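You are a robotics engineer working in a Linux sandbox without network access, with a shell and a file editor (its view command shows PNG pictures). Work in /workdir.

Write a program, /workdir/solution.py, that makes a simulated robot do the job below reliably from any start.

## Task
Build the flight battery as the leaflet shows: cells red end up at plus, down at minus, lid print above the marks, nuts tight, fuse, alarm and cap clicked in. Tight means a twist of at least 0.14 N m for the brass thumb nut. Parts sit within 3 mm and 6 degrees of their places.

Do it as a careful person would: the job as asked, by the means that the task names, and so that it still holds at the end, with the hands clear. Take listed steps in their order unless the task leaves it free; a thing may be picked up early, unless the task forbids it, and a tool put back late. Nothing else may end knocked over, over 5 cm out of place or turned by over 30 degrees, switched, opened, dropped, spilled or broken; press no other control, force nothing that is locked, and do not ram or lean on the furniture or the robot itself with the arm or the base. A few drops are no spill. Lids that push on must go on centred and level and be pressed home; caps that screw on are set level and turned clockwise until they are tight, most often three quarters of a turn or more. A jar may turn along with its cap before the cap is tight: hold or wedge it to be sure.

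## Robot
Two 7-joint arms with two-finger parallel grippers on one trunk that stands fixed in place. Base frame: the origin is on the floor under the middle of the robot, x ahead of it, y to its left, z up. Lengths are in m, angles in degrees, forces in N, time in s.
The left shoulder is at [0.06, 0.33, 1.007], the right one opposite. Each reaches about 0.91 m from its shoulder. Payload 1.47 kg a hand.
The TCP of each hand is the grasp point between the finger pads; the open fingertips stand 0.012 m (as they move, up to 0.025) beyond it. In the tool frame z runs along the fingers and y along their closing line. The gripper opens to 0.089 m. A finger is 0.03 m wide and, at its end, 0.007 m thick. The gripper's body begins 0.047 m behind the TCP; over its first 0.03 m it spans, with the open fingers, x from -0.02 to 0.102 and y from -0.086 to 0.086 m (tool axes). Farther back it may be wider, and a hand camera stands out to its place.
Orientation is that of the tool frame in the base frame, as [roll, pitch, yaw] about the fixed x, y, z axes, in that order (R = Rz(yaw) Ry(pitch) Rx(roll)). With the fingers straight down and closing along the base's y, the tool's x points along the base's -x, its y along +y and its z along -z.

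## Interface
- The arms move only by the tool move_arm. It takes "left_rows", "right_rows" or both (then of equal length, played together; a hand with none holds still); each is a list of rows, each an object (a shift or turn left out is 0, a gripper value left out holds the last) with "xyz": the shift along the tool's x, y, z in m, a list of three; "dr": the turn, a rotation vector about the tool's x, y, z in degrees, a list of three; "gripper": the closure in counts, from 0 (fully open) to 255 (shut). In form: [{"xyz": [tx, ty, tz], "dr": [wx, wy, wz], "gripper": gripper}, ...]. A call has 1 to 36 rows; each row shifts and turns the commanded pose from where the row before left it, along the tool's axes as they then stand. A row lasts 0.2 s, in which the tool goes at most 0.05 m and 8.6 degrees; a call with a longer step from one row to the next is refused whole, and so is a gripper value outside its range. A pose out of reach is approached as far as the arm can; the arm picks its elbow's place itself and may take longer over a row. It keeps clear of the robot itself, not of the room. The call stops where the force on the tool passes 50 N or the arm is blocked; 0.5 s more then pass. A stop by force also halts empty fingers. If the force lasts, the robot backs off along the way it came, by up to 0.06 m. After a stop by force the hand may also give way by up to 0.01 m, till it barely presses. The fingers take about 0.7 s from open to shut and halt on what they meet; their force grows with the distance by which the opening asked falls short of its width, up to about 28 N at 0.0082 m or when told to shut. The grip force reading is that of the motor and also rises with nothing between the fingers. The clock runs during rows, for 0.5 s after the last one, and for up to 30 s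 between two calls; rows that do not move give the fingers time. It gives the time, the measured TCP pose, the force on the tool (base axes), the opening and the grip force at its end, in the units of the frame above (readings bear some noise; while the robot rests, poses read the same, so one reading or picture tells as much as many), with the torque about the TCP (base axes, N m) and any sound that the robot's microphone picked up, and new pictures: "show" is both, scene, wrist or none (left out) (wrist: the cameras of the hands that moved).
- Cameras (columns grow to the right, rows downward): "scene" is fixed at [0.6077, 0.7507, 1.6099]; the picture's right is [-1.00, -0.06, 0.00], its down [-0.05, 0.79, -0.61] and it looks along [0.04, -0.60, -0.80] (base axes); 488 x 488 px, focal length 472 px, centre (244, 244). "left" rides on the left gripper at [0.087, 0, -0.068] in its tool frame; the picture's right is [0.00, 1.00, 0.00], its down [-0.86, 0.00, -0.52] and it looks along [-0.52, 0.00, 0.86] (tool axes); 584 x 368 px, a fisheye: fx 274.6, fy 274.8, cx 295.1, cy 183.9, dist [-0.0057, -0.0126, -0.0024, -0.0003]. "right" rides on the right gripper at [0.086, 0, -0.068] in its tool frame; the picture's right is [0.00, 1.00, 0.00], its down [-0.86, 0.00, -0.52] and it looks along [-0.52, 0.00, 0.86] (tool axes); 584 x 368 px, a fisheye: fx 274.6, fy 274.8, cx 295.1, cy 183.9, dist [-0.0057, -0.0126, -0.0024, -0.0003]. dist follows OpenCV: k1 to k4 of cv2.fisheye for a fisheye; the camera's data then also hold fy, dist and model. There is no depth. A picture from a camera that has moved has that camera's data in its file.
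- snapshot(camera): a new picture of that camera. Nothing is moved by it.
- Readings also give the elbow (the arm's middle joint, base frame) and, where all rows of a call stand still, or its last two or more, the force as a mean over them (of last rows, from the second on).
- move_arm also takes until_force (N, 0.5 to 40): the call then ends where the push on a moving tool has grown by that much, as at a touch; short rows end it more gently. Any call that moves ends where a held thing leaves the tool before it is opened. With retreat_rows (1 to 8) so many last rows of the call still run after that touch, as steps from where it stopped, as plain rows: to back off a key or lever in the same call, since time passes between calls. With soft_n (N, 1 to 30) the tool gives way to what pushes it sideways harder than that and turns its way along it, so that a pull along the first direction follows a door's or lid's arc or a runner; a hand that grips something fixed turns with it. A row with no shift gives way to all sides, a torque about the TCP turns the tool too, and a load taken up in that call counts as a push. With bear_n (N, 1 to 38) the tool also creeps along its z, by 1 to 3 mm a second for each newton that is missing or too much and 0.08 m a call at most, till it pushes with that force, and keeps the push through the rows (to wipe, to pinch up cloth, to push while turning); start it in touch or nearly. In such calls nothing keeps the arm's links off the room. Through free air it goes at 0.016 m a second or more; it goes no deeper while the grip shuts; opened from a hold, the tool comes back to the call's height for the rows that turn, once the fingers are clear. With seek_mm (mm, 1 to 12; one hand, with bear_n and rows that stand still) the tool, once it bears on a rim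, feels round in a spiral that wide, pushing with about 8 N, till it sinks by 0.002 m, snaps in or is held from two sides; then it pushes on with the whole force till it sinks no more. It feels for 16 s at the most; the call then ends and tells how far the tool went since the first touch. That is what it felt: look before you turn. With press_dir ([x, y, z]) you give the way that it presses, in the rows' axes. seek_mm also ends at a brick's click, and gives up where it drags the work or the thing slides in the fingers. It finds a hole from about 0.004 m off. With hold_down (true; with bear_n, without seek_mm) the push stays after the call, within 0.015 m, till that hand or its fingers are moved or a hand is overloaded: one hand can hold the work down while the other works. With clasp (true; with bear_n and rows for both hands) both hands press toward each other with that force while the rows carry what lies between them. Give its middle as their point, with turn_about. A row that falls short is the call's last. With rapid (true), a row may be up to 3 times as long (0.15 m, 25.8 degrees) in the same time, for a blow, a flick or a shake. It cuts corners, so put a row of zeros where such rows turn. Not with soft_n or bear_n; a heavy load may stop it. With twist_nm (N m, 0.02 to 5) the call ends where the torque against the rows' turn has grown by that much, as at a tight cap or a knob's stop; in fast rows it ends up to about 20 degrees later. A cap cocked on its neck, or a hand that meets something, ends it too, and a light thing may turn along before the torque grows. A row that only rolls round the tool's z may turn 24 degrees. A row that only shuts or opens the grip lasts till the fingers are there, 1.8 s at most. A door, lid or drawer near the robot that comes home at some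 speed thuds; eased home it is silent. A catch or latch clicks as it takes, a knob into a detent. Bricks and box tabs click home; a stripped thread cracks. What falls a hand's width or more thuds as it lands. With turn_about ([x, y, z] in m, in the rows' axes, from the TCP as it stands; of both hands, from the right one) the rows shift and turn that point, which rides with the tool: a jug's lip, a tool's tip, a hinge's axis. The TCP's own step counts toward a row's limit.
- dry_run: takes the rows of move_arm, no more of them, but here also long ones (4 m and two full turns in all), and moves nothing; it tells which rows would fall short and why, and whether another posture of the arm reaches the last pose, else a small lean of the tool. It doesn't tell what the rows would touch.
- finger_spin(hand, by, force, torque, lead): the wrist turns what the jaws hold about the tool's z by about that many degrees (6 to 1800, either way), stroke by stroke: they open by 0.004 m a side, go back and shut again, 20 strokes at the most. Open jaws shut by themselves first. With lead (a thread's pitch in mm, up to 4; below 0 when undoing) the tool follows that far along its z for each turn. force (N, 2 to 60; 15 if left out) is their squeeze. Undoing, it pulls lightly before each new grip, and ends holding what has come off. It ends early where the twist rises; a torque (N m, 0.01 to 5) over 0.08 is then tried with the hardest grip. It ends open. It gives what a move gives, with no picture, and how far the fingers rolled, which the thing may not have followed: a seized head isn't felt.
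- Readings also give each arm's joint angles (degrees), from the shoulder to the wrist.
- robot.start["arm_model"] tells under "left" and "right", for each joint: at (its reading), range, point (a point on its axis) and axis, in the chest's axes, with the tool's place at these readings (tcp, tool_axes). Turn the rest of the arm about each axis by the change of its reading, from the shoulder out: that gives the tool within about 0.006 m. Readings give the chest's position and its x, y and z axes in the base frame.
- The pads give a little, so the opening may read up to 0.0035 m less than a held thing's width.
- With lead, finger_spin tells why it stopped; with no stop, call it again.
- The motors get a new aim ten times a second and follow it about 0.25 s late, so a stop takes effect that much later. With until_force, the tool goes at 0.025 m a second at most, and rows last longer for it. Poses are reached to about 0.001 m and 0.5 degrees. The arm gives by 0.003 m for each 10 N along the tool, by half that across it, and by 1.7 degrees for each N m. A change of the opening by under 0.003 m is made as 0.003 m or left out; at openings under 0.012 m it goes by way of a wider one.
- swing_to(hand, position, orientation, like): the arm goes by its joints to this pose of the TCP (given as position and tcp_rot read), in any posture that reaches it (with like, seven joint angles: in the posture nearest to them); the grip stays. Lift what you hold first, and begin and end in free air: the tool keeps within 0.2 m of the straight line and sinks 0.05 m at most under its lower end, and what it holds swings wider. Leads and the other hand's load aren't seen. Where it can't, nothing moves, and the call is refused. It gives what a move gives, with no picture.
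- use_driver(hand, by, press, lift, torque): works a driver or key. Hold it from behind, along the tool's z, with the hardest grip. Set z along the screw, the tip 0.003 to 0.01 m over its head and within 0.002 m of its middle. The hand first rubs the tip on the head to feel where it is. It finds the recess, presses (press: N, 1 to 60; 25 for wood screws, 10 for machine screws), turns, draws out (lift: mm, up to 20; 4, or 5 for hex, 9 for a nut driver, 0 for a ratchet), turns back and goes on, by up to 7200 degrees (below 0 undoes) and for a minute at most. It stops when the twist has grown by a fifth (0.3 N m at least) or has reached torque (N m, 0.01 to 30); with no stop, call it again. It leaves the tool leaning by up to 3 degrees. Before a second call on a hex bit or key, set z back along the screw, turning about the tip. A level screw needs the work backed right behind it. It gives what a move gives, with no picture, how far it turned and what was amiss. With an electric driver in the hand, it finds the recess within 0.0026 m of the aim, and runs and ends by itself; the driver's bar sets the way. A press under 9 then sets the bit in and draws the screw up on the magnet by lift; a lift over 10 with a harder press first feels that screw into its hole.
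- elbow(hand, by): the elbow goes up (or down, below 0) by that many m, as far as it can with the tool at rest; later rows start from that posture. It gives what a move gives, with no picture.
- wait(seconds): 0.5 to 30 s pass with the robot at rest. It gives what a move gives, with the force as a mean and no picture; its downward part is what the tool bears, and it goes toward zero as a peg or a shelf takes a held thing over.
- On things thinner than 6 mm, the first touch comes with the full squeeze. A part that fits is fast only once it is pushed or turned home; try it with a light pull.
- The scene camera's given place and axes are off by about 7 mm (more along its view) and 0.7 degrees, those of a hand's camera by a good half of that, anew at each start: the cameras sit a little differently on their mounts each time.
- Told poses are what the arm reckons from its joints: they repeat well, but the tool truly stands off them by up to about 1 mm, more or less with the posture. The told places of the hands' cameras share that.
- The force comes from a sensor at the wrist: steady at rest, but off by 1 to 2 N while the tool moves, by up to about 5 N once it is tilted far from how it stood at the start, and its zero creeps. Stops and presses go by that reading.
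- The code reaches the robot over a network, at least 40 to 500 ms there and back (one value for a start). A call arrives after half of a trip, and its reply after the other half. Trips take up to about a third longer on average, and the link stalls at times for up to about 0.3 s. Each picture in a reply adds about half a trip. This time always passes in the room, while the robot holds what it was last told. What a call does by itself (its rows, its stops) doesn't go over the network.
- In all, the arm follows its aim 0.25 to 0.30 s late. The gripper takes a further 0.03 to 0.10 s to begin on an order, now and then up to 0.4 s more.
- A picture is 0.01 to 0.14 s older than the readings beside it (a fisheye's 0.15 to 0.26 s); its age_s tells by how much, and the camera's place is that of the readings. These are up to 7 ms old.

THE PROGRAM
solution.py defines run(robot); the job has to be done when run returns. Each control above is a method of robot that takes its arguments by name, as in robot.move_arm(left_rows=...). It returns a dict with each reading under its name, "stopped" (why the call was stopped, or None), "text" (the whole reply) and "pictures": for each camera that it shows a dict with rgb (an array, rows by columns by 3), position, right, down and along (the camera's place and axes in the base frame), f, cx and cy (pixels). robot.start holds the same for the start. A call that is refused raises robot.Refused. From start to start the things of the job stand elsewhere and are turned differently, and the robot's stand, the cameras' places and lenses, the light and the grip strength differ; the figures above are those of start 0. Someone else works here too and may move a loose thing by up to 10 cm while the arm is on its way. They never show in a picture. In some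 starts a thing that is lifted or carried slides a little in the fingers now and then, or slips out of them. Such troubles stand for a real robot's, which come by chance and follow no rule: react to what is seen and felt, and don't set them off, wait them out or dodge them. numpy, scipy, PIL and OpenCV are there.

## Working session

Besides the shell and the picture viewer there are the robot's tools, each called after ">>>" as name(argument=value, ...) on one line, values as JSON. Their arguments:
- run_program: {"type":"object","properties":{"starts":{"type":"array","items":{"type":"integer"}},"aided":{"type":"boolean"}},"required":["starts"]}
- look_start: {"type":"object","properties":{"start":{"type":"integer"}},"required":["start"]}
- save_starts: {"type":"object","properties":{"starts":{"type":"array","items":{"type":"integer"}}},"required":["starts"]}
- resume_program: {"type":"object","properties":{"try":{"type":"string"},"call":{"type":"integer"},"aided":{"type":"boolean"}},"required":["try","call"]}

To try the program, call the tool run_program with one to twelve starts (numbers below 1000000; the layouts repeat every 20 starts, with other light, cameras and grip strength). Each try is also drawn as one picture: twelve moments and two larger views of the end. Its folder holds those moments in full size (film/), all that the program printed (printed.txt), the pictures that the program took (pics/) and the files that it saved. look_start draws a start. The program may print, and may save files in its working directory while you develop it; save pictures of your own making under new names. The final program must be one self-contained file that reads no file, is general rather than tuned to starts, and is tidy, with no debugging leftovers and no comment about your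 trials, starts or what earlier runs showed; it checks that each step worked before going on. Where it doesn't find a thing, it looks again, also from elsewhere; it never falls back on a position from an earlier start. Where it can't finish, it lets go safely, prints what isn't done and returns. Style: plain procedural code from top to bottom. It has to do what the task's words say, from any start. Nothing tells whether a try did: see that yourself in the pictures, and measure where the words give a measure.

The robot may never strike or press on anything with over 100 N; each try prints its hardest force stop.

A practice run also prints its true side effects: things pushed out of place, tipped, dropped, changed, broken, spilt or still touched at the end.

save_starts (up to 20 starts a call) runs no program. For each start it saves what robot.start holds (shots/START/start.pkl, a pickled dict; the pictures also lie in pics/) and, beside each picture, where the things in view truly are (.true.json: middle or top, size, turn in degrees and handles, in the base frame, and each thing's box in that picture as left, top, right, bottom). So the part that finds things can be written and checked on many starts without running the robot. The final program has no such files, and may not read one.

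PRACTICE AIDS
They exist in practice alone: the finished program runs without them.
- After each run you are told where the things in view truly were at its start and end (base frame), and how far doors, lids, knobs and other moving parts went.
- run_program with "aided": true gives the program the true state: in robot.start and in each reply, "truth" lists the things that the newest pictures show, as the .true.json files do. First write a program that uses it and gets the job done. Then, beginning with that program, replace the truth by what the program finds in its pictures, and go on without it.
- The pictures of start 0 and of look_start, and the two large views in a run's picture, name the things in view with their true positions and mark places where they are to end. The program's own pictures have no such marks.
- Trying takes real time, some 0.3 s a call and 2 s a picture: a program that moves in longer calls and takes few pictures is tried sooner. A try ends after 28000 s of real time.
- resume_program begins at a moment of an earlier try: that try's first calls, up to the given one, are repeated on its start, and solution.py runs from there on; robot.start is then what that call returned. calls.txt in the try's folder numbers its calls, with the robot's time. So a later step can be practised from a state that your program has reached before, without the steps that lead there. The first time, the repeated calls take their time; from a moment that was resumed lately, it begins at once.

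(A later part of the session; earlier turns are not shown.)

```bash
cd /workdir/dev; cat src/e_grasps.py
```

```text
# ---------------------------------------------------------------- choosing grips

def pinch(spot, axis, width, depth, cost=0.0, fitting=True):
    """A place where the pads may bear on a part, and how far up the pads it should lie."""
    return {"spot": np.array(spot) * MM, "axis": axis, "width": width * MM, "depth": depth * MM,
            "cost": cost, "fitting": fitting}


PINCHES = {
    "base": [*[pinch((x, 0, 14), Y, 42, 5) for x in (-33, 33)], *[pinch((x, 0, 46), Y, 42, 7, 2) for x in (-87, 87)]],
    "rack": [pinch((0, -45, 14), axis, 31.2, 3) for axis in (X, Y)],
    "cell": [pinch((0, 0, z), Y, 21, 7) for z in (8, 62)],
    "grid": [pinch((0, 0, 6), Y, 28, 4), *[pinch((x, 0, 19), X, 22, 5, 2, False) for x in (-88, 88)]],
    "link": [pinch((0, 0, 11.5), Y, 5.6, 4), pinch((0, 0, 10), X, 18, 3.5, 1), pinch((0, 0, 0.6), X, 42, 4, 3, False)],
    "panel": [pinch((x, 0, 83), Y, 3, 6, abs(x) / 20) for x in (0, -42, 42)],
    "lid": [pinch((0, 0, 7), Y, 42, 5), pinch((SOCKETS["alarm"], 0, 17), X, 24, 2.2, 3, False)],
    "nut": [pinch((0, 0, 10), Y, 20, 5)],
    "fuse": [pinch((0, 0, 13), X, 29, 4, 0.3), pinch((0, 0, 13), Y, 8, 6), pinch((0, 0, 6.2), Z, 27.6, 3, 2, False)],
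    "alarm": [pinch((0, 0, 13), X, 23.6, 5, 0.3), pinch((0, 0, 13), Y, 13.6, 6), pinch((0, 0, 7.6), Z, 27.6, 4, 2, False)],
    "cap": [pinch((0, 0, 10), X, 18.6, 4, 0.3), pinch((0, 0, 10), Y, 10, 6), pinch((0, 0, 4.5), Z, 23, 3.5, 2, False)],
}
# These lift a long part that has fallen over, and leave room for the other hand to take it.
PASSING_PINCHES = {
    "grid": [hold for x in (-68, -45, 45, 68) for hold in
             (pinch((x, 0, 5), Y, 28, 4), *[pinch((x, y, 5), Z, 10, 5) for y in (-10, 10)])],
    "lid": [hold for x in (-70, -45, 45, 70) for hold in
            (pinch((x, 0, 6), Y, 42, 4), *[pinch((x, y, 6), Z, 12, 5) for y in (-16, 16)])],
    "panel": [pinch((0, 0, 44.5), Z, 89, 0.7),
              *[pinch((x, 0, z), Y, 3, 5) for x in (-73, 73) for z in (6, 44.5, 83)]],
}
# Where on the pad a pinch may lie: mm across it, the share of the pinch's depth, and a cost.
PAD_PLACES = [*[(across, share, abs(across + 1) / 12 + 1.5 * (1 - share))
                for across in (-11.5, -7, 0, 5, 9) for share in (1, 0.6)],
              (-13.5, 0.6, 2), (11, 0.6, 2), (-14.5, 0.35, 2.8), (12, 0.35, 2.8)]


@lru_cache(maxsize=None)
def grips_of(kind, passing=False):
    """All the tool's poses in a part's frame that put a pinch between the pads."""
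    grips = []
    choices = (PASSING_PINCHES[kind], range(0, 360, 15), PAD_PLACES[4:6]) if passing else (
        PINCHES[kind], range(0, 360, 6), PAD_PLACES)
    for hold, angle, (across, share, cost), sign in product(*choices, (1, -1)):
        along = turn(hold["axis"], angle) @ (Y if hold["axis"] is Z else -Z)
        rotation = np.c_[np.cross(sign * hold["axis"], along), sign * hold["axis"], along]
        position = hold["spot"] + rotation @ (-across * MM, 0, share * hold["depth"] - tip_at(hold["width"]))
        pose = frame(position, rotation)
        if gap(hand_shape(round(hold["width"] / MM) + 1), pose, shape_of(kind)["skin"], MM) > 0:
            fitting = hold["fitting"] and (kind != "nut" or angle == across == 0)
            grips.append({**hold, "kind": kind, "pose": pose, "cost": hold["cost"] + cost, "fitting": fitting})
    return grips


def symmetries(kind):
    """The turns that leave a part as it is."""
    step = {"cell": 15, "nut": 15, "base": 360, "lid": 360, "rack": 360}.get(kind, 180)
    return np.array([frame(rotation=turn(Z, angle)) for angle in range(0, 360, step)])


def pick_variants(thing):
    """The poses that a thing might as well have."""
    pose, kind = thing["pose"], thing["kind"]
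    if kind in ("cell", "nut"):
        pose = pose @ frame(rotation=turn(Z, np.degrees(np.arctan2(pose[2, 1], pose[2, 0])) if abs(pose[2, 2]) < 0.98
                                          else -np.degrees(np.arctan2(pose[1, 0], pose[0, 0])) * pose[2, 2]))
    elif kind == "panel" and pose[2, 2] < 0:
        pose = flipped(thing["shape"], pose, X, 180)
    return pose @ symmetries(kind)


def effort(hand, poses, width, approach=0.07 * Z):
    """A first cost for tool poses, from their lean and reach, also at the start of the approach to them.
    It is endless where a corner would be in the table."""
    tip = tip_at(width) / MM
    corners = np.array([(-15.5, 0, tip), (12.2, 0, tip), (15, 0, tip - 1.2), (118, 0, -56), (-63, 0, -78)]) * MM
    usable = ((poses[..., 2, :3] @ corners.T).min(-1) + poses[..., 2, 3] > TABLE) & (poses[..., 2, 2] < 0.05)
    costs, poses = np.full(usable.shape, np.inf), poses[usable]
    lean = np.degrees(np.arccos(np.clip(-poses[:, 2, 2], -1, 1)))
    reach = np.maximum(stretch(hand, poses), stretch(hand, frame(approach) @ poses))
    costs[usable] = np.where(reach < 0.988, (lean / 40) ** 1.5 + 20 * np.maximum(reach - 0.94, 0), np.inf)
    return costs


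def way_out(pose):
    """The direction nearest to straight up in which open fingers leave what is between them."""
    return unit(Z - pose[2, 1] * pose[:3, 1] - abs(pose[2, 1]) * pose[:3, 2])


def hand_room(width, pose, cloud, rises=(0,)):
    shape = hand_shape(round(width / MM))
    room = height_of(shape, pose)
    for rise in rises:
        if room > 0:
            room = min(room, gap(shape, shifted(pose, rise * way_out(pose)), cloud, 4 * MM))
    return room


def best_stand(hand, grip, poses, parts, cloud, costs, limit):
    """The cheapest of the tool poses that the hand reaches with room to open: its cost, index and opening.
    Each pose has the part's pose that goes with it."""
    best, skin = (limit, None, None), shape_of(grip["kind"])["skin"]
    order = np.argsort(costs)[:np.count_nonzero(costs < limit)][:120]
    order = order[height_of(hand_shape(round(grip["width"] / MM)), poses[order]) > 0.7 * MM] if len(order) else order
    for k in order[:12]:
        if costs[k] >= best[0] or hand_room(grip["width"], poses[k], cloud) < 0.5 * MM:
            continue
        with_part = np.r_[cloud, carry(parts[k], skin)]
        plays = np.array([2.5, 5, 8, 11]) * MM
        rooms = np.array([hand_room(grip["width"] + 2 * play, poses[k], with_part, (0, 0.008, 0.02, 0.04)) for play in plays])
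        rooms = np.minimum(rooms[:-1], 3 * MM) * np.where(rooms[1:] > 0.5 * MM, 1, 0.5)
        room, play = max(zip(rooms, plays), key=lambda pair: pair[0] + 0.1 * pair[1])
        cost = costs[k] + 0.4 * (3 - room / MM)
        angles = posture(hand, poses[k]) if room > 0.5 * MM and cost < best[0] else None
        if angles is not None and cost + strain(angles) < best[0] and arm_gap(hand, angles, cloud) > 0.01:
            best = cost + strain(angles), k, grip["width"] + 2 * play
    return best


def is_alike(one, other):
    twist = twist_between(one["pose"], other["pose"])
    return one["kind"] == other["kind"] and np.linalg.norm(twist[:3]) < 0.02 and np.linalg.norm(twist[3:]) < 20 * DEGREE


def disfavour(hand, grip):
    return sum(1.5 for old in shunned if old["hand"] == hand and is_alike(old["grip"], grip))


def plan_transfer(thing, goals, goal_costs, way_in=None):
    """The best hand and grip to take a thing and set it at one of the goals, or None. A part that is to be
    fitted there has a way in, and needs a grip that is good for that."""
    starts = pick_variants(thing)
    fitting, approach = way_in is not None, 0.07 * Z if way_in is None else way_in
    cosines = (np.einsum("sij,gij->sg", starts[:, :3, :3], goals[:, :3, :3]) - 1) / 2
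    turning = np.maximum(np.arccos(np.clip(cosines, -1, 1)) / DEGREE - 35, 0) / 90
    cloud, options = cloud_of(all_but(thing)), []
    for hand, grip in product(HANDS, grips_of(thing["kind"])):
        picks = effort(hand, starts @ grip["pose"], grip["width"]) + grip["cost"]
        if picks.min() < np.inf and (grip["fitting"] or not fitting):
            picks += disfavour(hand, grip)
            places = effort(hand, goals @ grip["pose"], grip["width"], approach) + goal_costs
            least = (turning + places).min(1)
            options.append(((picks + least).min(), hand, grip, picks, places, least))
    best, plan = 40, None
    for bound, hand, grip, picks, places, least in sorted(options, key=lambda option: option[0]):
        if bound > best - 0.4:
            break
        taking = partial(best_stand, hand, grip, starts @ grip["pose"], [thing["pose"]] * len(starts), cloud)
        cost, start, _ = taking(picks + least, best)
        if start is None:
            continue
        cost, goal, release = best_stand(hand, grip, goals @ grip["pose"], goals, cloud,
                                         places + turning[start], best - cost + least[start])
        if goal is None:
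            continue
        cost, start, opening = taking(picks + cost + turning[:, goal] - turning[start, goal], best)
        if start is not None:
            best, plan = cost, {"hand": hand, "grip": grip, "opening": opening, "release": release, "cost": cost,
                                "pick": inverse(thing["pose"]) @ starts[start] @ grip["pose"], "goal": goals[goal]}
    return plan


def resting_places(thing, rotations, spots, margin, others):
    """For each rotation and spot, the pose in which a thing rests there on the bare table or a bare board,
    and the room that it has, where that is over the margin."""
    shape, boards = thing["shape"], [other for other in others if other["kind"] in BOARDS]
    holders = cloud_of(boards)
    cloud = np.r_[cloud_of(other for other in others if other["kind"] not in BOARDS),
                  holders[holders[:, 2] > TABLE + 11 * MM]]
    for rotation, spot in product(rotations, spots):
        pose = frame((*spot, TABLE), rotation) @ frame(-shape["middle"])
        corners = carry(pose, shape["corners"])
        level = TABLE if corners[:, 0].min() > 0.51 and np.abs(corners[:, 1]).max() < 0.56 else np.nan
        for board in boards:
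            plate = board["shape"]["blocks"][0]
            beyond = (np.abs(carry(inverse(board["pose"]), corners)[:, :2]) - plate["half"][:2]).max(1)
            level += 2 * plate["half"][2] if beyond.max() < -5 * MM else 0 if beyond.min() > 8 * MM else np.nan
        pose = shifted(pose, (level - corners[:, 2].min()) * Z)
        if np.isfinite(level) and (room := gap(shape, pose, cloud, 0.07)) > margin:
            yield pose, room


def staging_goals(thing, pose, up):
    """Ways to let go of a thing so that it comes to rest as in this pose, turned any way, with their costs.
    A side that should be up and is not had best point at the robot: a leaning hand can take it from there.
    A plug does not stay upright."""
    shape, goals, costs = thing["shape"], [], []
    middle = frame(carry(pose, shape["middle"]))
    turns = np.array([middle @ frame(rotation=turn(Z, yaw)) @ inverse(middle)
                      for yaw in range(0, 360, 20 if is_small(thing) else 180)])
    lean = {"link": 22, "nut": 12, "cell": 5}.get(thing["kind"], 0) * (pose[2, :3] @ up > 0.9)
    for axis, angle in [(X, 0), *product((X, Y), (-lean / 2, lean / 2, -lean, lean) if lean else ())]:
        leaning = flipped(shape, pose, axis, angle)
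        upright_cost = 20 if thing["kind"] in SOCKETS else 1.5 * abs(angle) / max(lean, 1)
        for drop in (0, 3, 6):
            poses = turns @ shifted(leaning, (drop * MM - height_of(shape, leaning)) * Z)
            ups = poses[:, :3, :3] @ up
            goals += list(poses)
            costs += list(np.where(ups[:, 2] > 0.9, upright_cost, 10 + 6 * (ups[:, 0] > -0.7)) + drop / 4)
    return goals, np.array(costs)


def staging_choices(thing, up, target, keep_off=0.0):
    """Goals for a thing with the wanted side up, or else on its side, at a few free places in front of the robot,
    and their costs. Places with room beside the target are best."""
    long, goals, costs = not is_small(thing), [], []
    spots = [spot for spot in product(np.arange(0.55, 0.75, 0.03), np.arange(-0.54, 0.55, 0.03))
             if np.linalg.norm(spot - target[:2]) > keep_off]
    side = X if thing["kind"] in ("cell", "nut") else Y
    stays_up = long or (thing["pose"][2, :3] @ up > 0.8 and thing["kind"] not in SOCKETS)

    def price(pose, room):
        return (4 * abs(pose[1, 3] - target[1]) + 5 * abs(pose[0, 3] - 0.57) + 25 * (0.07 - room)
                + 3 * (apart(pose, thing["pose"]) < 0.05))

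    for rest in [up] if stays_up else [up, side, -side]:
        rotations = [turn(Z, yaw) @ turn_onto(rest, Z) for yaw in ((50, 70, 90, 110, 130) if long else (0,))]
        places, kept = resting_places(thing, rotations, spots, 0.012 if long else 0.025, all_but(thing)), []
        for pose, room in sorted(places, key=lambda place: price(*place)):
            if len(kept) < (14 if long else 5) and all(apart(pose, other) > (0.06 if long else 0.13) for other in kept):
                kept.append(pose)
                more_goals, more_costs = staging_goals(thing, pose, up)
                goals, costs = goals + more_goals, np.r_[costs, more_costs + price(pose, room)]
    require(goals, f"there is no room to set the {thing['kind']} down")
    return np.array(goals), costs


def plan_staging(thing, up, goals, way_in):
    """A plan to set a part down such that it can be fitted from there or stood up, or failing that, elsewhere."""
    stages, costs = staging_choices(thing, up, goals[0][:3, 3])
    before, tried = thing["pose"], []
    upright = (stages[:, 2, :3] @ up > 0.9) & (thing["kind"] not in SOCKETS)
    while len(tried) < 6 and (plan := plan_transfer(thing, stages, costs)):
        thing["pose"] = settled(thing["shape"], plan["goal"])
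        sequel = plan_transfer(thing, goals, np.zeros(len(goals)), way_in) or (
            thing["pose"][2, :3] @ up < 0.9 and upright.any() and plan_transfer(thing, stages[upright], costs[upright]))
        thing["pose"] = before
        if sequel:
            return plan
        tried.append(plan)
        costs = np.where([sameness(thing["kind"], stage, plan["goal"]) < 0.03 for stage in stages], np.inf, costs)
    return tried[0] if tried else None


def plans_at(hand, thing, grips, poses, approach):
    """A few different ways for a hand to hold a thing in one of these poses, best first."""
    cloud, plans = cloud_of(all_but(thing)), []
    costs = [effort(hand, poses @ grip["pose"], grip["width"], approach) + grip["cost"] for grip in grips]
    for k in np.argsort([cost.min() for cost in costs]):
        grip = grips[k]
        if len(plans) < 6 and not any(is_alike(plan["grip"], grip) for plan in plans):
            cost, best, opening = best_stand(hand, grip, poses @ grip["pose"], poses, cloud, costs[k], 9)
            if best is not None:
                plans.append({"hand": hand, "grip": grip, "goal": poses[best], "opening": opening, "release": opening,
                              "cost": cost + disfavour(hand, grip)})
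    return plans


def meeting_for(thing, plans):
    """A pose in the air in which two hands can hold a thing as their plans say, or None."""
    one, other = (plan["grip"]["pose"] for plan in plans)
    shapes = [hand_shape(round(plan["opening"] / MM)) for plan in plans]
    for back, ahead in ((0.04, 0), (0.02, 0), (0, 0), (0, 0.02), (0, 0.04)):
        if gap(shapes[0], one @ frame(-back * Z), carry(other @ frame(-ahead * Z), shapes[1]["skin"])) < 5 * MM:
            return None
    poses = np.array([frame(spot, turn(Z, yaw) @ turn(X, roll)) @ frame(-thing["shape"]["middle"])
                      for spot in product((0.55, 0.62, 0.69), (-0.25, -0.15, 0, 0.15, 0.25), (0.92, 0.98))
                      for yaw, roll in product(range(0, 360, 30), range(0, 360, 15))])
    costs = 3 * over_pack(poses[:, :3, 3]) + 10 * (poses[:, 2, 3] - TABLE)
    for plan in plans:
        stands = poses @ plan["grip"]["pose"]
        costs += effort(plan["hand"], stands, plan["opening"]) + 6 * side_of(plan["hand"]) * stands[:, 1, 2]
    cloud, found = cloud_of(all_but(thing)), []
    for k in np.argsort(costs)[:min(np.isfinite(costs).sum(), 80)]:
        stands = [poses[k] @ plan["grip"]["pose"] for plan in plans]
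        arms = [(plan["hand"], posture(plan["hand"], stand)) for plan, stand in zip(plans, stands)]
        if all(angles is not None and min(gap(shape, stand, cloud), height_of(shape, stand)) > 0.03
               for (_, angles), shape, stand in zip(arms, shapes, stands)):
            if arm_gap(*arms[0], np.r_[cloud, arm_skin(*arms[1])]) > 0.02 and arm_gap(*arms[1], cloud) > 0.02:
                found.append((costs[k] + sum(strain(angles) for _, angles in arms), k))
    return poses[min(found)[1]] if found else None


def plan_handover(thing, goals, way_in):
    """Plans for one hand to lift a fallen part and for the other to fit it, and the pose in which it changes
    hands. None if there are none."""
    kind, pairs = thing["kind"], []
    for hand in HANDS:
        pairs += product(plans_at(hand, thing, grips_of(kind, True), pick_variants(thing), 0.07 * Z),
                         plans_at(OTHER[hand], thing, [grip for grip in grips_of(kind) if grip["fitting"]], goals, way_in))
    for first, second in sorted(pairs, key=lambda pair: pair[0]["cost"] + pair[1]["cost"]):
        if (meeting := meeting_for(thing, (first, second))) is not None:
            return ({**first, "pick": inverse(thing["pose"]) @ first["goal"] @ first["grip"]["pose"]},
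                    {**second, "pick": second["grip"]["pose"]}, meeting)
    return None
```

```bash
cd /workdir/dev; cat src/f_handling.py
```

```text
# ---------------------------------------------------------------- taking stock

STOCK = {"tray": 1, "rack": 1, "base": 1, "lid": 1, "panel": 2, "cell": 6, "grid": 1,
         "fuse": 1, "cap": 1, "link": 3, "nut": 2, "alarm": 1}
OPEN = 0.0888
HELD_DOUBT = spread((1.5, 0.25, 1.5), (0.5, 3, 0.7))  # in the tool's axes: a held thing slides and turns along the pads
PACK_DOUBT = spread((2, 2, 0.7), (0.1, 0.1, 1))
VIEW_DOUBTS = [spread(0.15, 0.05), spread(1.5, 0.3)]  # of the working hand's camera and of the other one
WIDE_REACHES = (10, 6, 3, 2, 2, 1.5)


def of_kind(kind):
    return [thing for thing in things if thing["kind"] == kind]


def from_above(hand, x, y, height, heading=0):
    """The tool pose whose camera looks straight down on a place on the hand's own side."""
    return aimed(pointing(-heading * side_of(hand), 31), np.array([x, y * side_of(hand), TABLE]), height)


def calibrate_camera(robot, hand):
    for x, y in ((0.55, 0.55), (0.75, 0.55), (0.55, 0.2), (0.65, 0.4)):
        if travel(robot, hand, from_above(hand, x, y, 0.35)):
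            views = []
            for width in (0.012, 0.044, OPEN):
                set_opening(robot, hand, width)
                views += pictures(robot, hand)
            if calibrate(hand, views):
                return True
    return False


def look_over_table(robot, aside):
    views = []
    for hand in (hand for hand in HANDS if hand not in holding):
        park(robot, OTHER[hand])
        set_opening(robot, hand, OPEN)
        for x, y, heading in ((0.6, 0.42, 0), (0.82, 0.38, 0), (0.79, 0.12, 15), (0.58, 0.12, 15)):
            if any(travel(robot, hand, from_above(hand, x - aside, y + aside, height, heading)) for height in (0.29, 0.34)):
                views += pictures(robot, hand)
        park(robot, hand)
    return views


def is_there(group, views, doubt, least=0.55):
    """Whether the pictures show a group of things about where it should be; it is measured on the way."""
    before = [thing["pose"] for thing in group]
    views = views_of(views, middle_of(group[0]), group[0]["shape"]["radius"])
    (good, count), = measure([group], views, [doubt], [spread(1, 0.3)] * len(views), WIDE_REACHES[is_small(group[0]) * 2:])
    there = good > least * (count + 10)
    for thing, pose in zip(group, before):
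        thing["pose"] = thing["pose"] if there else pose
    return there


def host_of(place):
    return next(thing for thing in of_kind(place["host"]) if "fitted" in thing)


def place_pack(pose):
    """Puts the base level on the table at a pose, and all fitted parts on their seats."""
    base, = of_kind("base")
    base["pose"] = frame((*pose[:2, 3], TABLE), turn_onto(pose[:3, 2], Z) @ pose[:3, :3])
    for kind in ("grid", "lid", None):
        for thing in things:
            if thing.get("fitted") and kind in (thing["kind"], None):
                thing["pose"] = host_of(thing["fitted"])["pose"] @ thing["fitted"]["pose"]


def pack_with(host=None):
    """The fitted parts that show where the pack is, with this one or else the top one first."""
    place_pack(of_kind("base")[0]["pose"])
    parts = [thing for kind in ("lid", "grid", "base") for thing in of_kind(kind) if "fitted" in thing]
    return sorted(parts, key=lambda thing: thing is not host)


def find_pack(views):
    """Finds the pack as far as it is built, after it may have been pushed aside."""
    if is_there(pack_with(), views, PACK_DOUBT):
        return
    parts, before = pack_parts(), of_kind("base")[0]["pose"]
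    kind = f"pack of {len(parts)}"
    BLOCKS[kind] = [{**block, "mid": carry(inverse(before) @ part["pose"], block["mid"])}
                    for part in sorted(parts, key=lambda part: list(BLOCKS).index(part["kind"]))
                    for block in part["shape"]["blocks"]]
    things[:] = all_but(*parts)
    expect(views, things)
    found = search(kind, views, before[:3, 3], 0.2)
    things.extend(parts)
    pose = require(found, "the pack is not to be seen")["pose"]
    place_pack(pose @ frame(rotation=turn(Z, 180 * (pose[:3, 0] @ before[:3, 0] < 0))))


def find_leaflet(views):
    """Adds the leaflet, which leans at the back of the table, to what the hands keep off."""
    foot = find_border(views, np.arange(0.78, 1.08, 2 * MM), 0.424)
    if foot is not None:
        things[:] = [*all_but(*of_kind("leaflet")), new_thing("leaflet", foot @ frame(rotation=turn(Y, 30)))]


def take_stock(robot, aside):
    """Looks over the whole table, and finds all that is not where it was or has not been found yet."""
    views = look_over_table(robot, aside)
    find_leaflet(views)
    things[:] = [thing for thing in things if "fitted" in thing or thing["kind"] == "leaflet"
                 or is_there([thing], views, PACK_DOUBT if stands_level(thing["kind"]) else spread(1, 1))]
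    if pack_parts():
        find_pack(views)
    expect(views, things)
    for kind, count in STOCK.items():
        side = {"tray": -1, "rack": 1}.get(kind, 0)
        while len(of_kind(kind)) < count and (thing := search(kind, views, np.array([0.7, 0.35 * side]), 0.33 if side else 1)):
            things.append(thing)
            for view in views:
                paint(view, thing)
    boards = [thing for thing in things if thing["kind"] in BOARDS]
    measure([[board] for board in boards], views, [spread((8, 8, 0.3), (0.2, 0.2, 4))] * len(boards), reaches=(6, 4, 3, 2))


def close_views(robot, thing, count):
    """Pictures of a thing from nearby and from different sides."""
    spot, views = middle_of(thing), []
    marks = carry(thing["pose"], thing["shape"]["skin"])
    marks = marks[marks[:, 2] > spot[2]]
    marks = marks[::max(len(marks) // 30, 1)]

    def wish(sights):
        earlier = [unit(view["camera"][:3, 3] - spot) for view in views]
        return 4 * np.abs(sights[:, 2] - 0.7) + sum(4 * np.maximum(sights @ sight - 0.4, 0) for sight in earlier)

    for hand in sorted(HANDS, key=lambda hand: np.linalg.norm(shoulder(hand) - spot)):
        if len(views) < count and hand not in holding:
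            park(robot, OTHER[hand])
            set_opening(robot, hand, OPEN)
            while len(views) < count and take_viewpoint(robot, hand, viewpoints(
                    hand, spot, 0.135 + 0.45 * thing["shape"]["radius"], wish, marks, all_but(thing))):
                views += pictures(robot, hand)
    return views


def inspect(robot, thing):
    """Finds a loose thing's pose from nearby, also if it has been shifted. Gives the pictures."""
    kind = thing["kind"]
    for _ in range(3):
        views, spot = close_views(robot, thing, 2 if kind in ("cell", "panel") else 3), middle_of(thing)
        require(views, f"no camera gets near the {kind}")
        things[:] = all_but(thing)
        expect(views, things)
        found = thing_near(kind, views, spot, [thing["pose"]])
        if found["match"] < 0.4 or found["fit"] < 0.55:
            found = require(search(kind, views, spot, 0.14), f"the {kind} is not where it was")
        thing["pose"] = found["pose"]
        things.append(thing)
        if np.linalg.norm(middle_of(thing) - spot) < 0.03:
            return views
    raise Setback(f"the {kind} does not stay put")


# ---------------------------------------------------------------- taking and setting down

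def feel_way(robot, hand, goal, force=5):
    """Moves to a pose, slowly at the end, until it is there or something is felt. Gives the distance left."""
    way = goal[:3, 3] - tool(hand)[:3, 3]
    if np.linalg.norm(way) < 9 * MM or not move(robot, hand, shifted(goal, -6 * MM * unit(way)), pace=3 * MM,
                                                until_force=force):
        move(robot, hand, goal, pace=1 * MM, until_force=force)
    return (goal[:3, 3] - tool(hand)[:3, 3]) @ unit(way)


def commanded(hand):
    return aims.get(hand, tool(hand))


def rise(robot, hand, height):
    """Draws open fingers up and off what is between them."""
    pose = commanded(hand)
    move(robot, hand, shifted(pose, height * way_out(pose)), pace=0.01)


def tilt_in(robot, hand, stand):
    """Gets the fingers round a plate that is as wide as they open: one goes down beside it and pushes it square,
    then the other is rolled down and pressed past its far edge."""
    tip = frame((0, OPEN / 2, tip_at(OPEN)))

    def rolled(aside, depth, angle):
        return stand @ tip @ frame((0, aside * MM, depth), turn(X, angle)) @ inverse(tip)

    move(robot, hand, rolled(4, -0.02, 5), pace=0.01)
    depth = 2 * MM - feel_way(robot, hand, rolled(4, 2 * MM, 5), 2.5)
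    move(robot, hand, *[rolled(-3 - k / 4, depth, 5 - k) for k in range(6)], pace=MM)
    move(robot, hand, rolled(-9, depth + 3 * MM, 0), rolled(-9, depth, 0), pace=0.5 * MM, until_force=20)


def grasp(robot, thing, plan, views):
    """Takes hold of a thing as planned, after a last look from just above it."""
    hand, grip, kind = plan["hand"], plan["grip"], thing["kind"]
    shunned.append(plan)
    sounds.clear()
    park(robot, OTHER[hand])
    set_opening(robot, hand, OPEN)
    stand = thing["pose"] @ plan["pick"]
    require(any(travel(robot, hand, shifted(stand, height * way_out(stand))) for height in (0.05, 0.08)),
            f"there is no clear way to the {kind}")
    last, expected = pictures(robot, hand), thing["pose"]
    (good, count), = measure([[thing]], last, [spread(2, 2)])
    thing["pose"] = expected
    require(good >= 0.45 * count, f"the {kind} is not where it was")
    measure([[thing]], last + views, [spread(3, 4)], [spread(0.15, 0.05)] + [spread(0.8, 0.3)] * len(views))
    stand = thing["pose"] @ plan["pick"]
    set_opening(robot, hand, plan["opening"])
    move(robot, hand, shifted(stand, 0.04 * way_out(stand)))
    if grip["width"] > OPEN:
        tilt_in(robot, hand, stand)
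    left = 0 if grip["width"] > OPEN else feel_way(robot, hand, stand)
    if left < 2.5 * MM:
        if left > 0.7 * MM:
            rise(robot, hand, 0.7 * MM)
        set_opening(robot, hand, squeeze_of(grip))
    width = readings[hand + "_gripper_width"]
    if left >= 2.5 * MM or not max(squeeze_of(grip) + 1.5 * MM, grip["width"] - 4 * MM) < width < grip["width"] + 5 * MM:
        let_go(robot, hand, plan["opening"])
        raise Setback(f"the fingers did not close on the {kind}")
    off = twist_between(tool(hand), stand)[:3] * (1, 0, 1)
    holding[hand] = {"thing": thing, "grip": grip, "pose": frame(off) @ inverse(grip["pose"])}


def pick(robot, thing, plan, views):
    hand = plan["hand"]
    grasp(robot, thing, plan, views)
    require(not move(robot, hand, shifted(commanded(hand), 0.016 * Z), pace=4 * MM)
            and not move(robot, hand, raised(hand, commanded(hand), 0.025), pace=0.01), f"the {thing['kind']} is stuck")


def let_go(robot, hand, opening):
    holding.pop(hand, None)
    set_opening(robot, hand, opening)
    rise(robot, hand, 0.045)


def tool_for(hand, goal):
    """The tool pose that has the held thing at a goal."""
    return goal @ inverse(holding[hand]["pose"])


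def follow_slide(hand, views):
    """Finds by its colours how the held thing has slid and turned between the pads."""
    thing, pads = holding[hand]["thing"], tool(hand) @ frame(0.015 * Z)
    expect(views, all_but(thing))
    score, steps = scorer(thing["shape"], views, middle_of(thing)), np.arange(-3, 4)
    for shift, angle in ((4 * MM, 12 * DEGREE), (2 * MM, 4 * DEGREE), (1 * MM, 1.5 * DEGREE)):
        slides = twisted(np.array([(x * shift, 0, z * shift, 0, a * angle, 0) for x, z, a in product(steps, repeat=3)]))
        poses = pads @ slides @ inverse(pads) @ thing["pose"]
        thing["pose"] = poses[score(poses)[0].argmax()]


def centred(pose, grip):
    """The nearest pose in the tool frame that has the grip's pinch square and midway between the pads."""
    axis = pose[:3, :3] @ grip["axis"]
    rotation = turn_onto(axis, np.sign(axis[1]) * Y) @ pose[:3, :3]
    return frame(carry(pose, grip["spot"]) * (1, 0, 1) - rotation @ grip["spot"], rotation)


def measure_held(hand, views, others=(), doubts=()):
    """Measures the held thing in the fingers, and other groups with it. Gives the share of each that fits."""
    thing, results = holding[hand]["thing"], []
    thing["pose"] = tool(hand) @ centred(holding[hand]["pose"], holding[hand]["grip"])
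    before = [other["pose"] for other in things]
    for slid in (False, True):
        if slid:
            set_poses(before)
            follow_slide(hand, views)
        fits = measure([[thing], *others], views, [HELD_DOUBT, *doubts], VIEW_DOUBTS[:len(views)], WIDE_REACHES,
                       [tool(hand)[:3, :3]] + [np.eye(3)] * len(others))
        results.append((fits[:, 0] / (fits[:, 1] + 5), [other["pose"] for other in things]))
        if results[0][0][0] > 0.72 and apart(thing["pose"], tool(hand) @ holding[hand]["pose"]) < 2 * MM:
            break
    shares, poses = max(results, key=lambda result: result[0][0])
    set_poses(poses if shares[0] > 0.3 else before)
    holding[hand]["pose"] = inverse(tool(hand)) @ thing["pose"]
    return shares


def set_poses(poses):
    for thing, pose in zip(things, poses):
        thing["pose"] = pose


def set_down(robot, hand, goal, release):
    """Carries the held thing to a goal on the table and leaves it there."""
    require(any(travel(robot, hand, shifted(tool_for(hand, goal), height * Z)) for height in (0.04, 0.08)),
            "there is no clear way to set a part down")
    measure_held(hand, pictures(robot, hand))
    stand = tool_for(hand, goal)
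    stand = shifted(stand, max(MM - height_of(hand_shape(round(release / MM)), stand), -0.5 * MM) * Z)
    move(robot, hand, shifted(stand, 0.035 * Z))
    feel_way(robot, hand, stand, 4)
    let_go(robot, hand, release)


def transfer(robot, thing, views, plan):
    """Takes a thing and sets it down as planned."""
    pick(robot, thing, require(plan, f"no grip on the {thing['kind']} is within reach"), views)
    set_down(robot, plan["hand"], plan["goal"], plan["release"])
    shunned.pop()


def hand_over(robot, thing, views, first, second, meeting):
    """Lifts a thing with one hand and passes it to the other."""
    hand = first["hand"]
    pick(robot, thing, first, views)
    require(travel(robot, hand, tool_for(hand, meeting)), f"there is no clear way to pass the {thing['kind']} on")
    measure_held(hand, pictures(robot, hand))
    grasp(robot, thing, second, [])
    let_go(robot, hand, first["opening"])
    park(robot, hand)


def free_shift(thing, cloud, cost_of):
    """The cheapest shift over the table on which a thing meets nothing."""
    margin = min(gap(thing["shape"], thing["pose"], cloud), 0.01) - MM
    shifts = [x * X + y * Y for x, y in product(np.arange(-0.136, 0.137, 0.008), repeat=2)]
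    shift = next(shift for shift in sorted(shifts, key=cost_of) if all(
        gap(thing["shape"], shifted(thing["pose"], share * shift), cloud) > margin for share in np.arange(8, 0, -1) / 8))
    require(np.linalg.norm(shift) > MM, f"there is no room to slide the {thing['kind']}")
    return shift


def beyond_reach(spot):
    """How much too far out a place lies for an upright hand."""
    return max(min(np.linalg.norm((spot - shoulder(hand))[:2]) for hand in HANDS) - 0.68, 0)


def drag(robot, thing):
    """Draws a fallen part with shut fingertips to where a hand has more room to take it."""
    cloud, spot = cloud_of(all_but(thing)), middle_of(thing)
    tall, low = cloud[cloud[:, 2] > TABLE + 0.03][::5, :2], cloud[cloud[:, 2] > spot[2]][::5]
    shift = free_shift(thing, cloud, lambda shift: (
        abs(np.linalg.norm(shift) - 0.03) + 5 * (beyond_reach(spot + shift) + max(0.57 - spot[0] - shift[0], 0))
        - 4 * min(np.linalg.norm(tall - (spot + shift)[:2], axis=1).min(), 0.12)
        - 4 * gap(thing["shape"], shifted(thing["pose"], shift), low, 0.025)))
    top = spot + (0.2 - cast(thing["shape"]["blocks"], carry(inverse(thing["pose"]), spot + 0.2 * Z),
                             -thing["pose"][2:3, :3])[0].clip(0, 0.2)) * Z
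    stands = np.array([frame(top + 0.012 * Z, pointing(heading, lean, roll)) @ frame(-tip_at(0) * Z)
                       for heading, lean, roll in product(range(-180, 180, 30), (5, 20, 35), range(-180, 180, 30))])
    for hand in sorted(HANDS, key=lambda hand: np.linalg.norm(shoulder(hand) - spot)):
        costs = effort(hand, stands, 0, shift + 0.04 * Z)
        park(robot, OTHER[hand])
        set_opening(robot, hand, 0)
        for stand in stands[np.argsort(costs)[:np.isfinite(costs).sum()]]:
            if (all(gap(hand_shape(0), shifted(stand, share * shift - 0.012 * Z), cloud) > 2 * MM for share in (0, 0.5, 1))
                    and travel(robot, hand, shifted(stand, 0.03 * Z))):
                move(robot, hand, shifted(stand, -0.02 * Z), pace=1.5 * MM, until_force=3)
                move(robot, hand, shifted(tool(hand), shift), pace=4 * MM, bear_n=5, press_dir=(-tool(hand)[2, :3]).tolist())
                thing["pose"] = shifted(thing["pose"], shift)
                return rise(robot, hand, 0.04)
    raise Setback(f"no hand gets at the {thing['kind']}")


def put_away(robot, hand):
    """Lifts the held thing clear and sets it down on a free place."""
    thing, grip, cloud = holding[hand]["thing"], holding[hand]["grip"], obstacles(hand)
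    stands = [shifted(commanded(hand), height * Z) for height in (0, 0.03, 0.06, 0.09, 0.12)]
    move(robot, hand, next((stand for stand in stands if room_at(hand, stand, cloud) > 0.015), stands[-1]), pace=5 * MM)
    park(robot, OTHER[hand])
    measure_held(hand, pictures(robot, hand))
    goals, costs = staging_choices(thing, thing.get("up", Z), middle_of(thing))
    stands = tool_for(hand, goals)
    _, best, release = best_stand(hand, grip, stands, goals, cloud_of(all_but(thing)),
                                  costs + effort(hand, stands, grip["width"]), 40)
    require(best is not None, f"the {thing['kind']} cannot be set down")
    set_down(robot, hand, goals[best], release)
```

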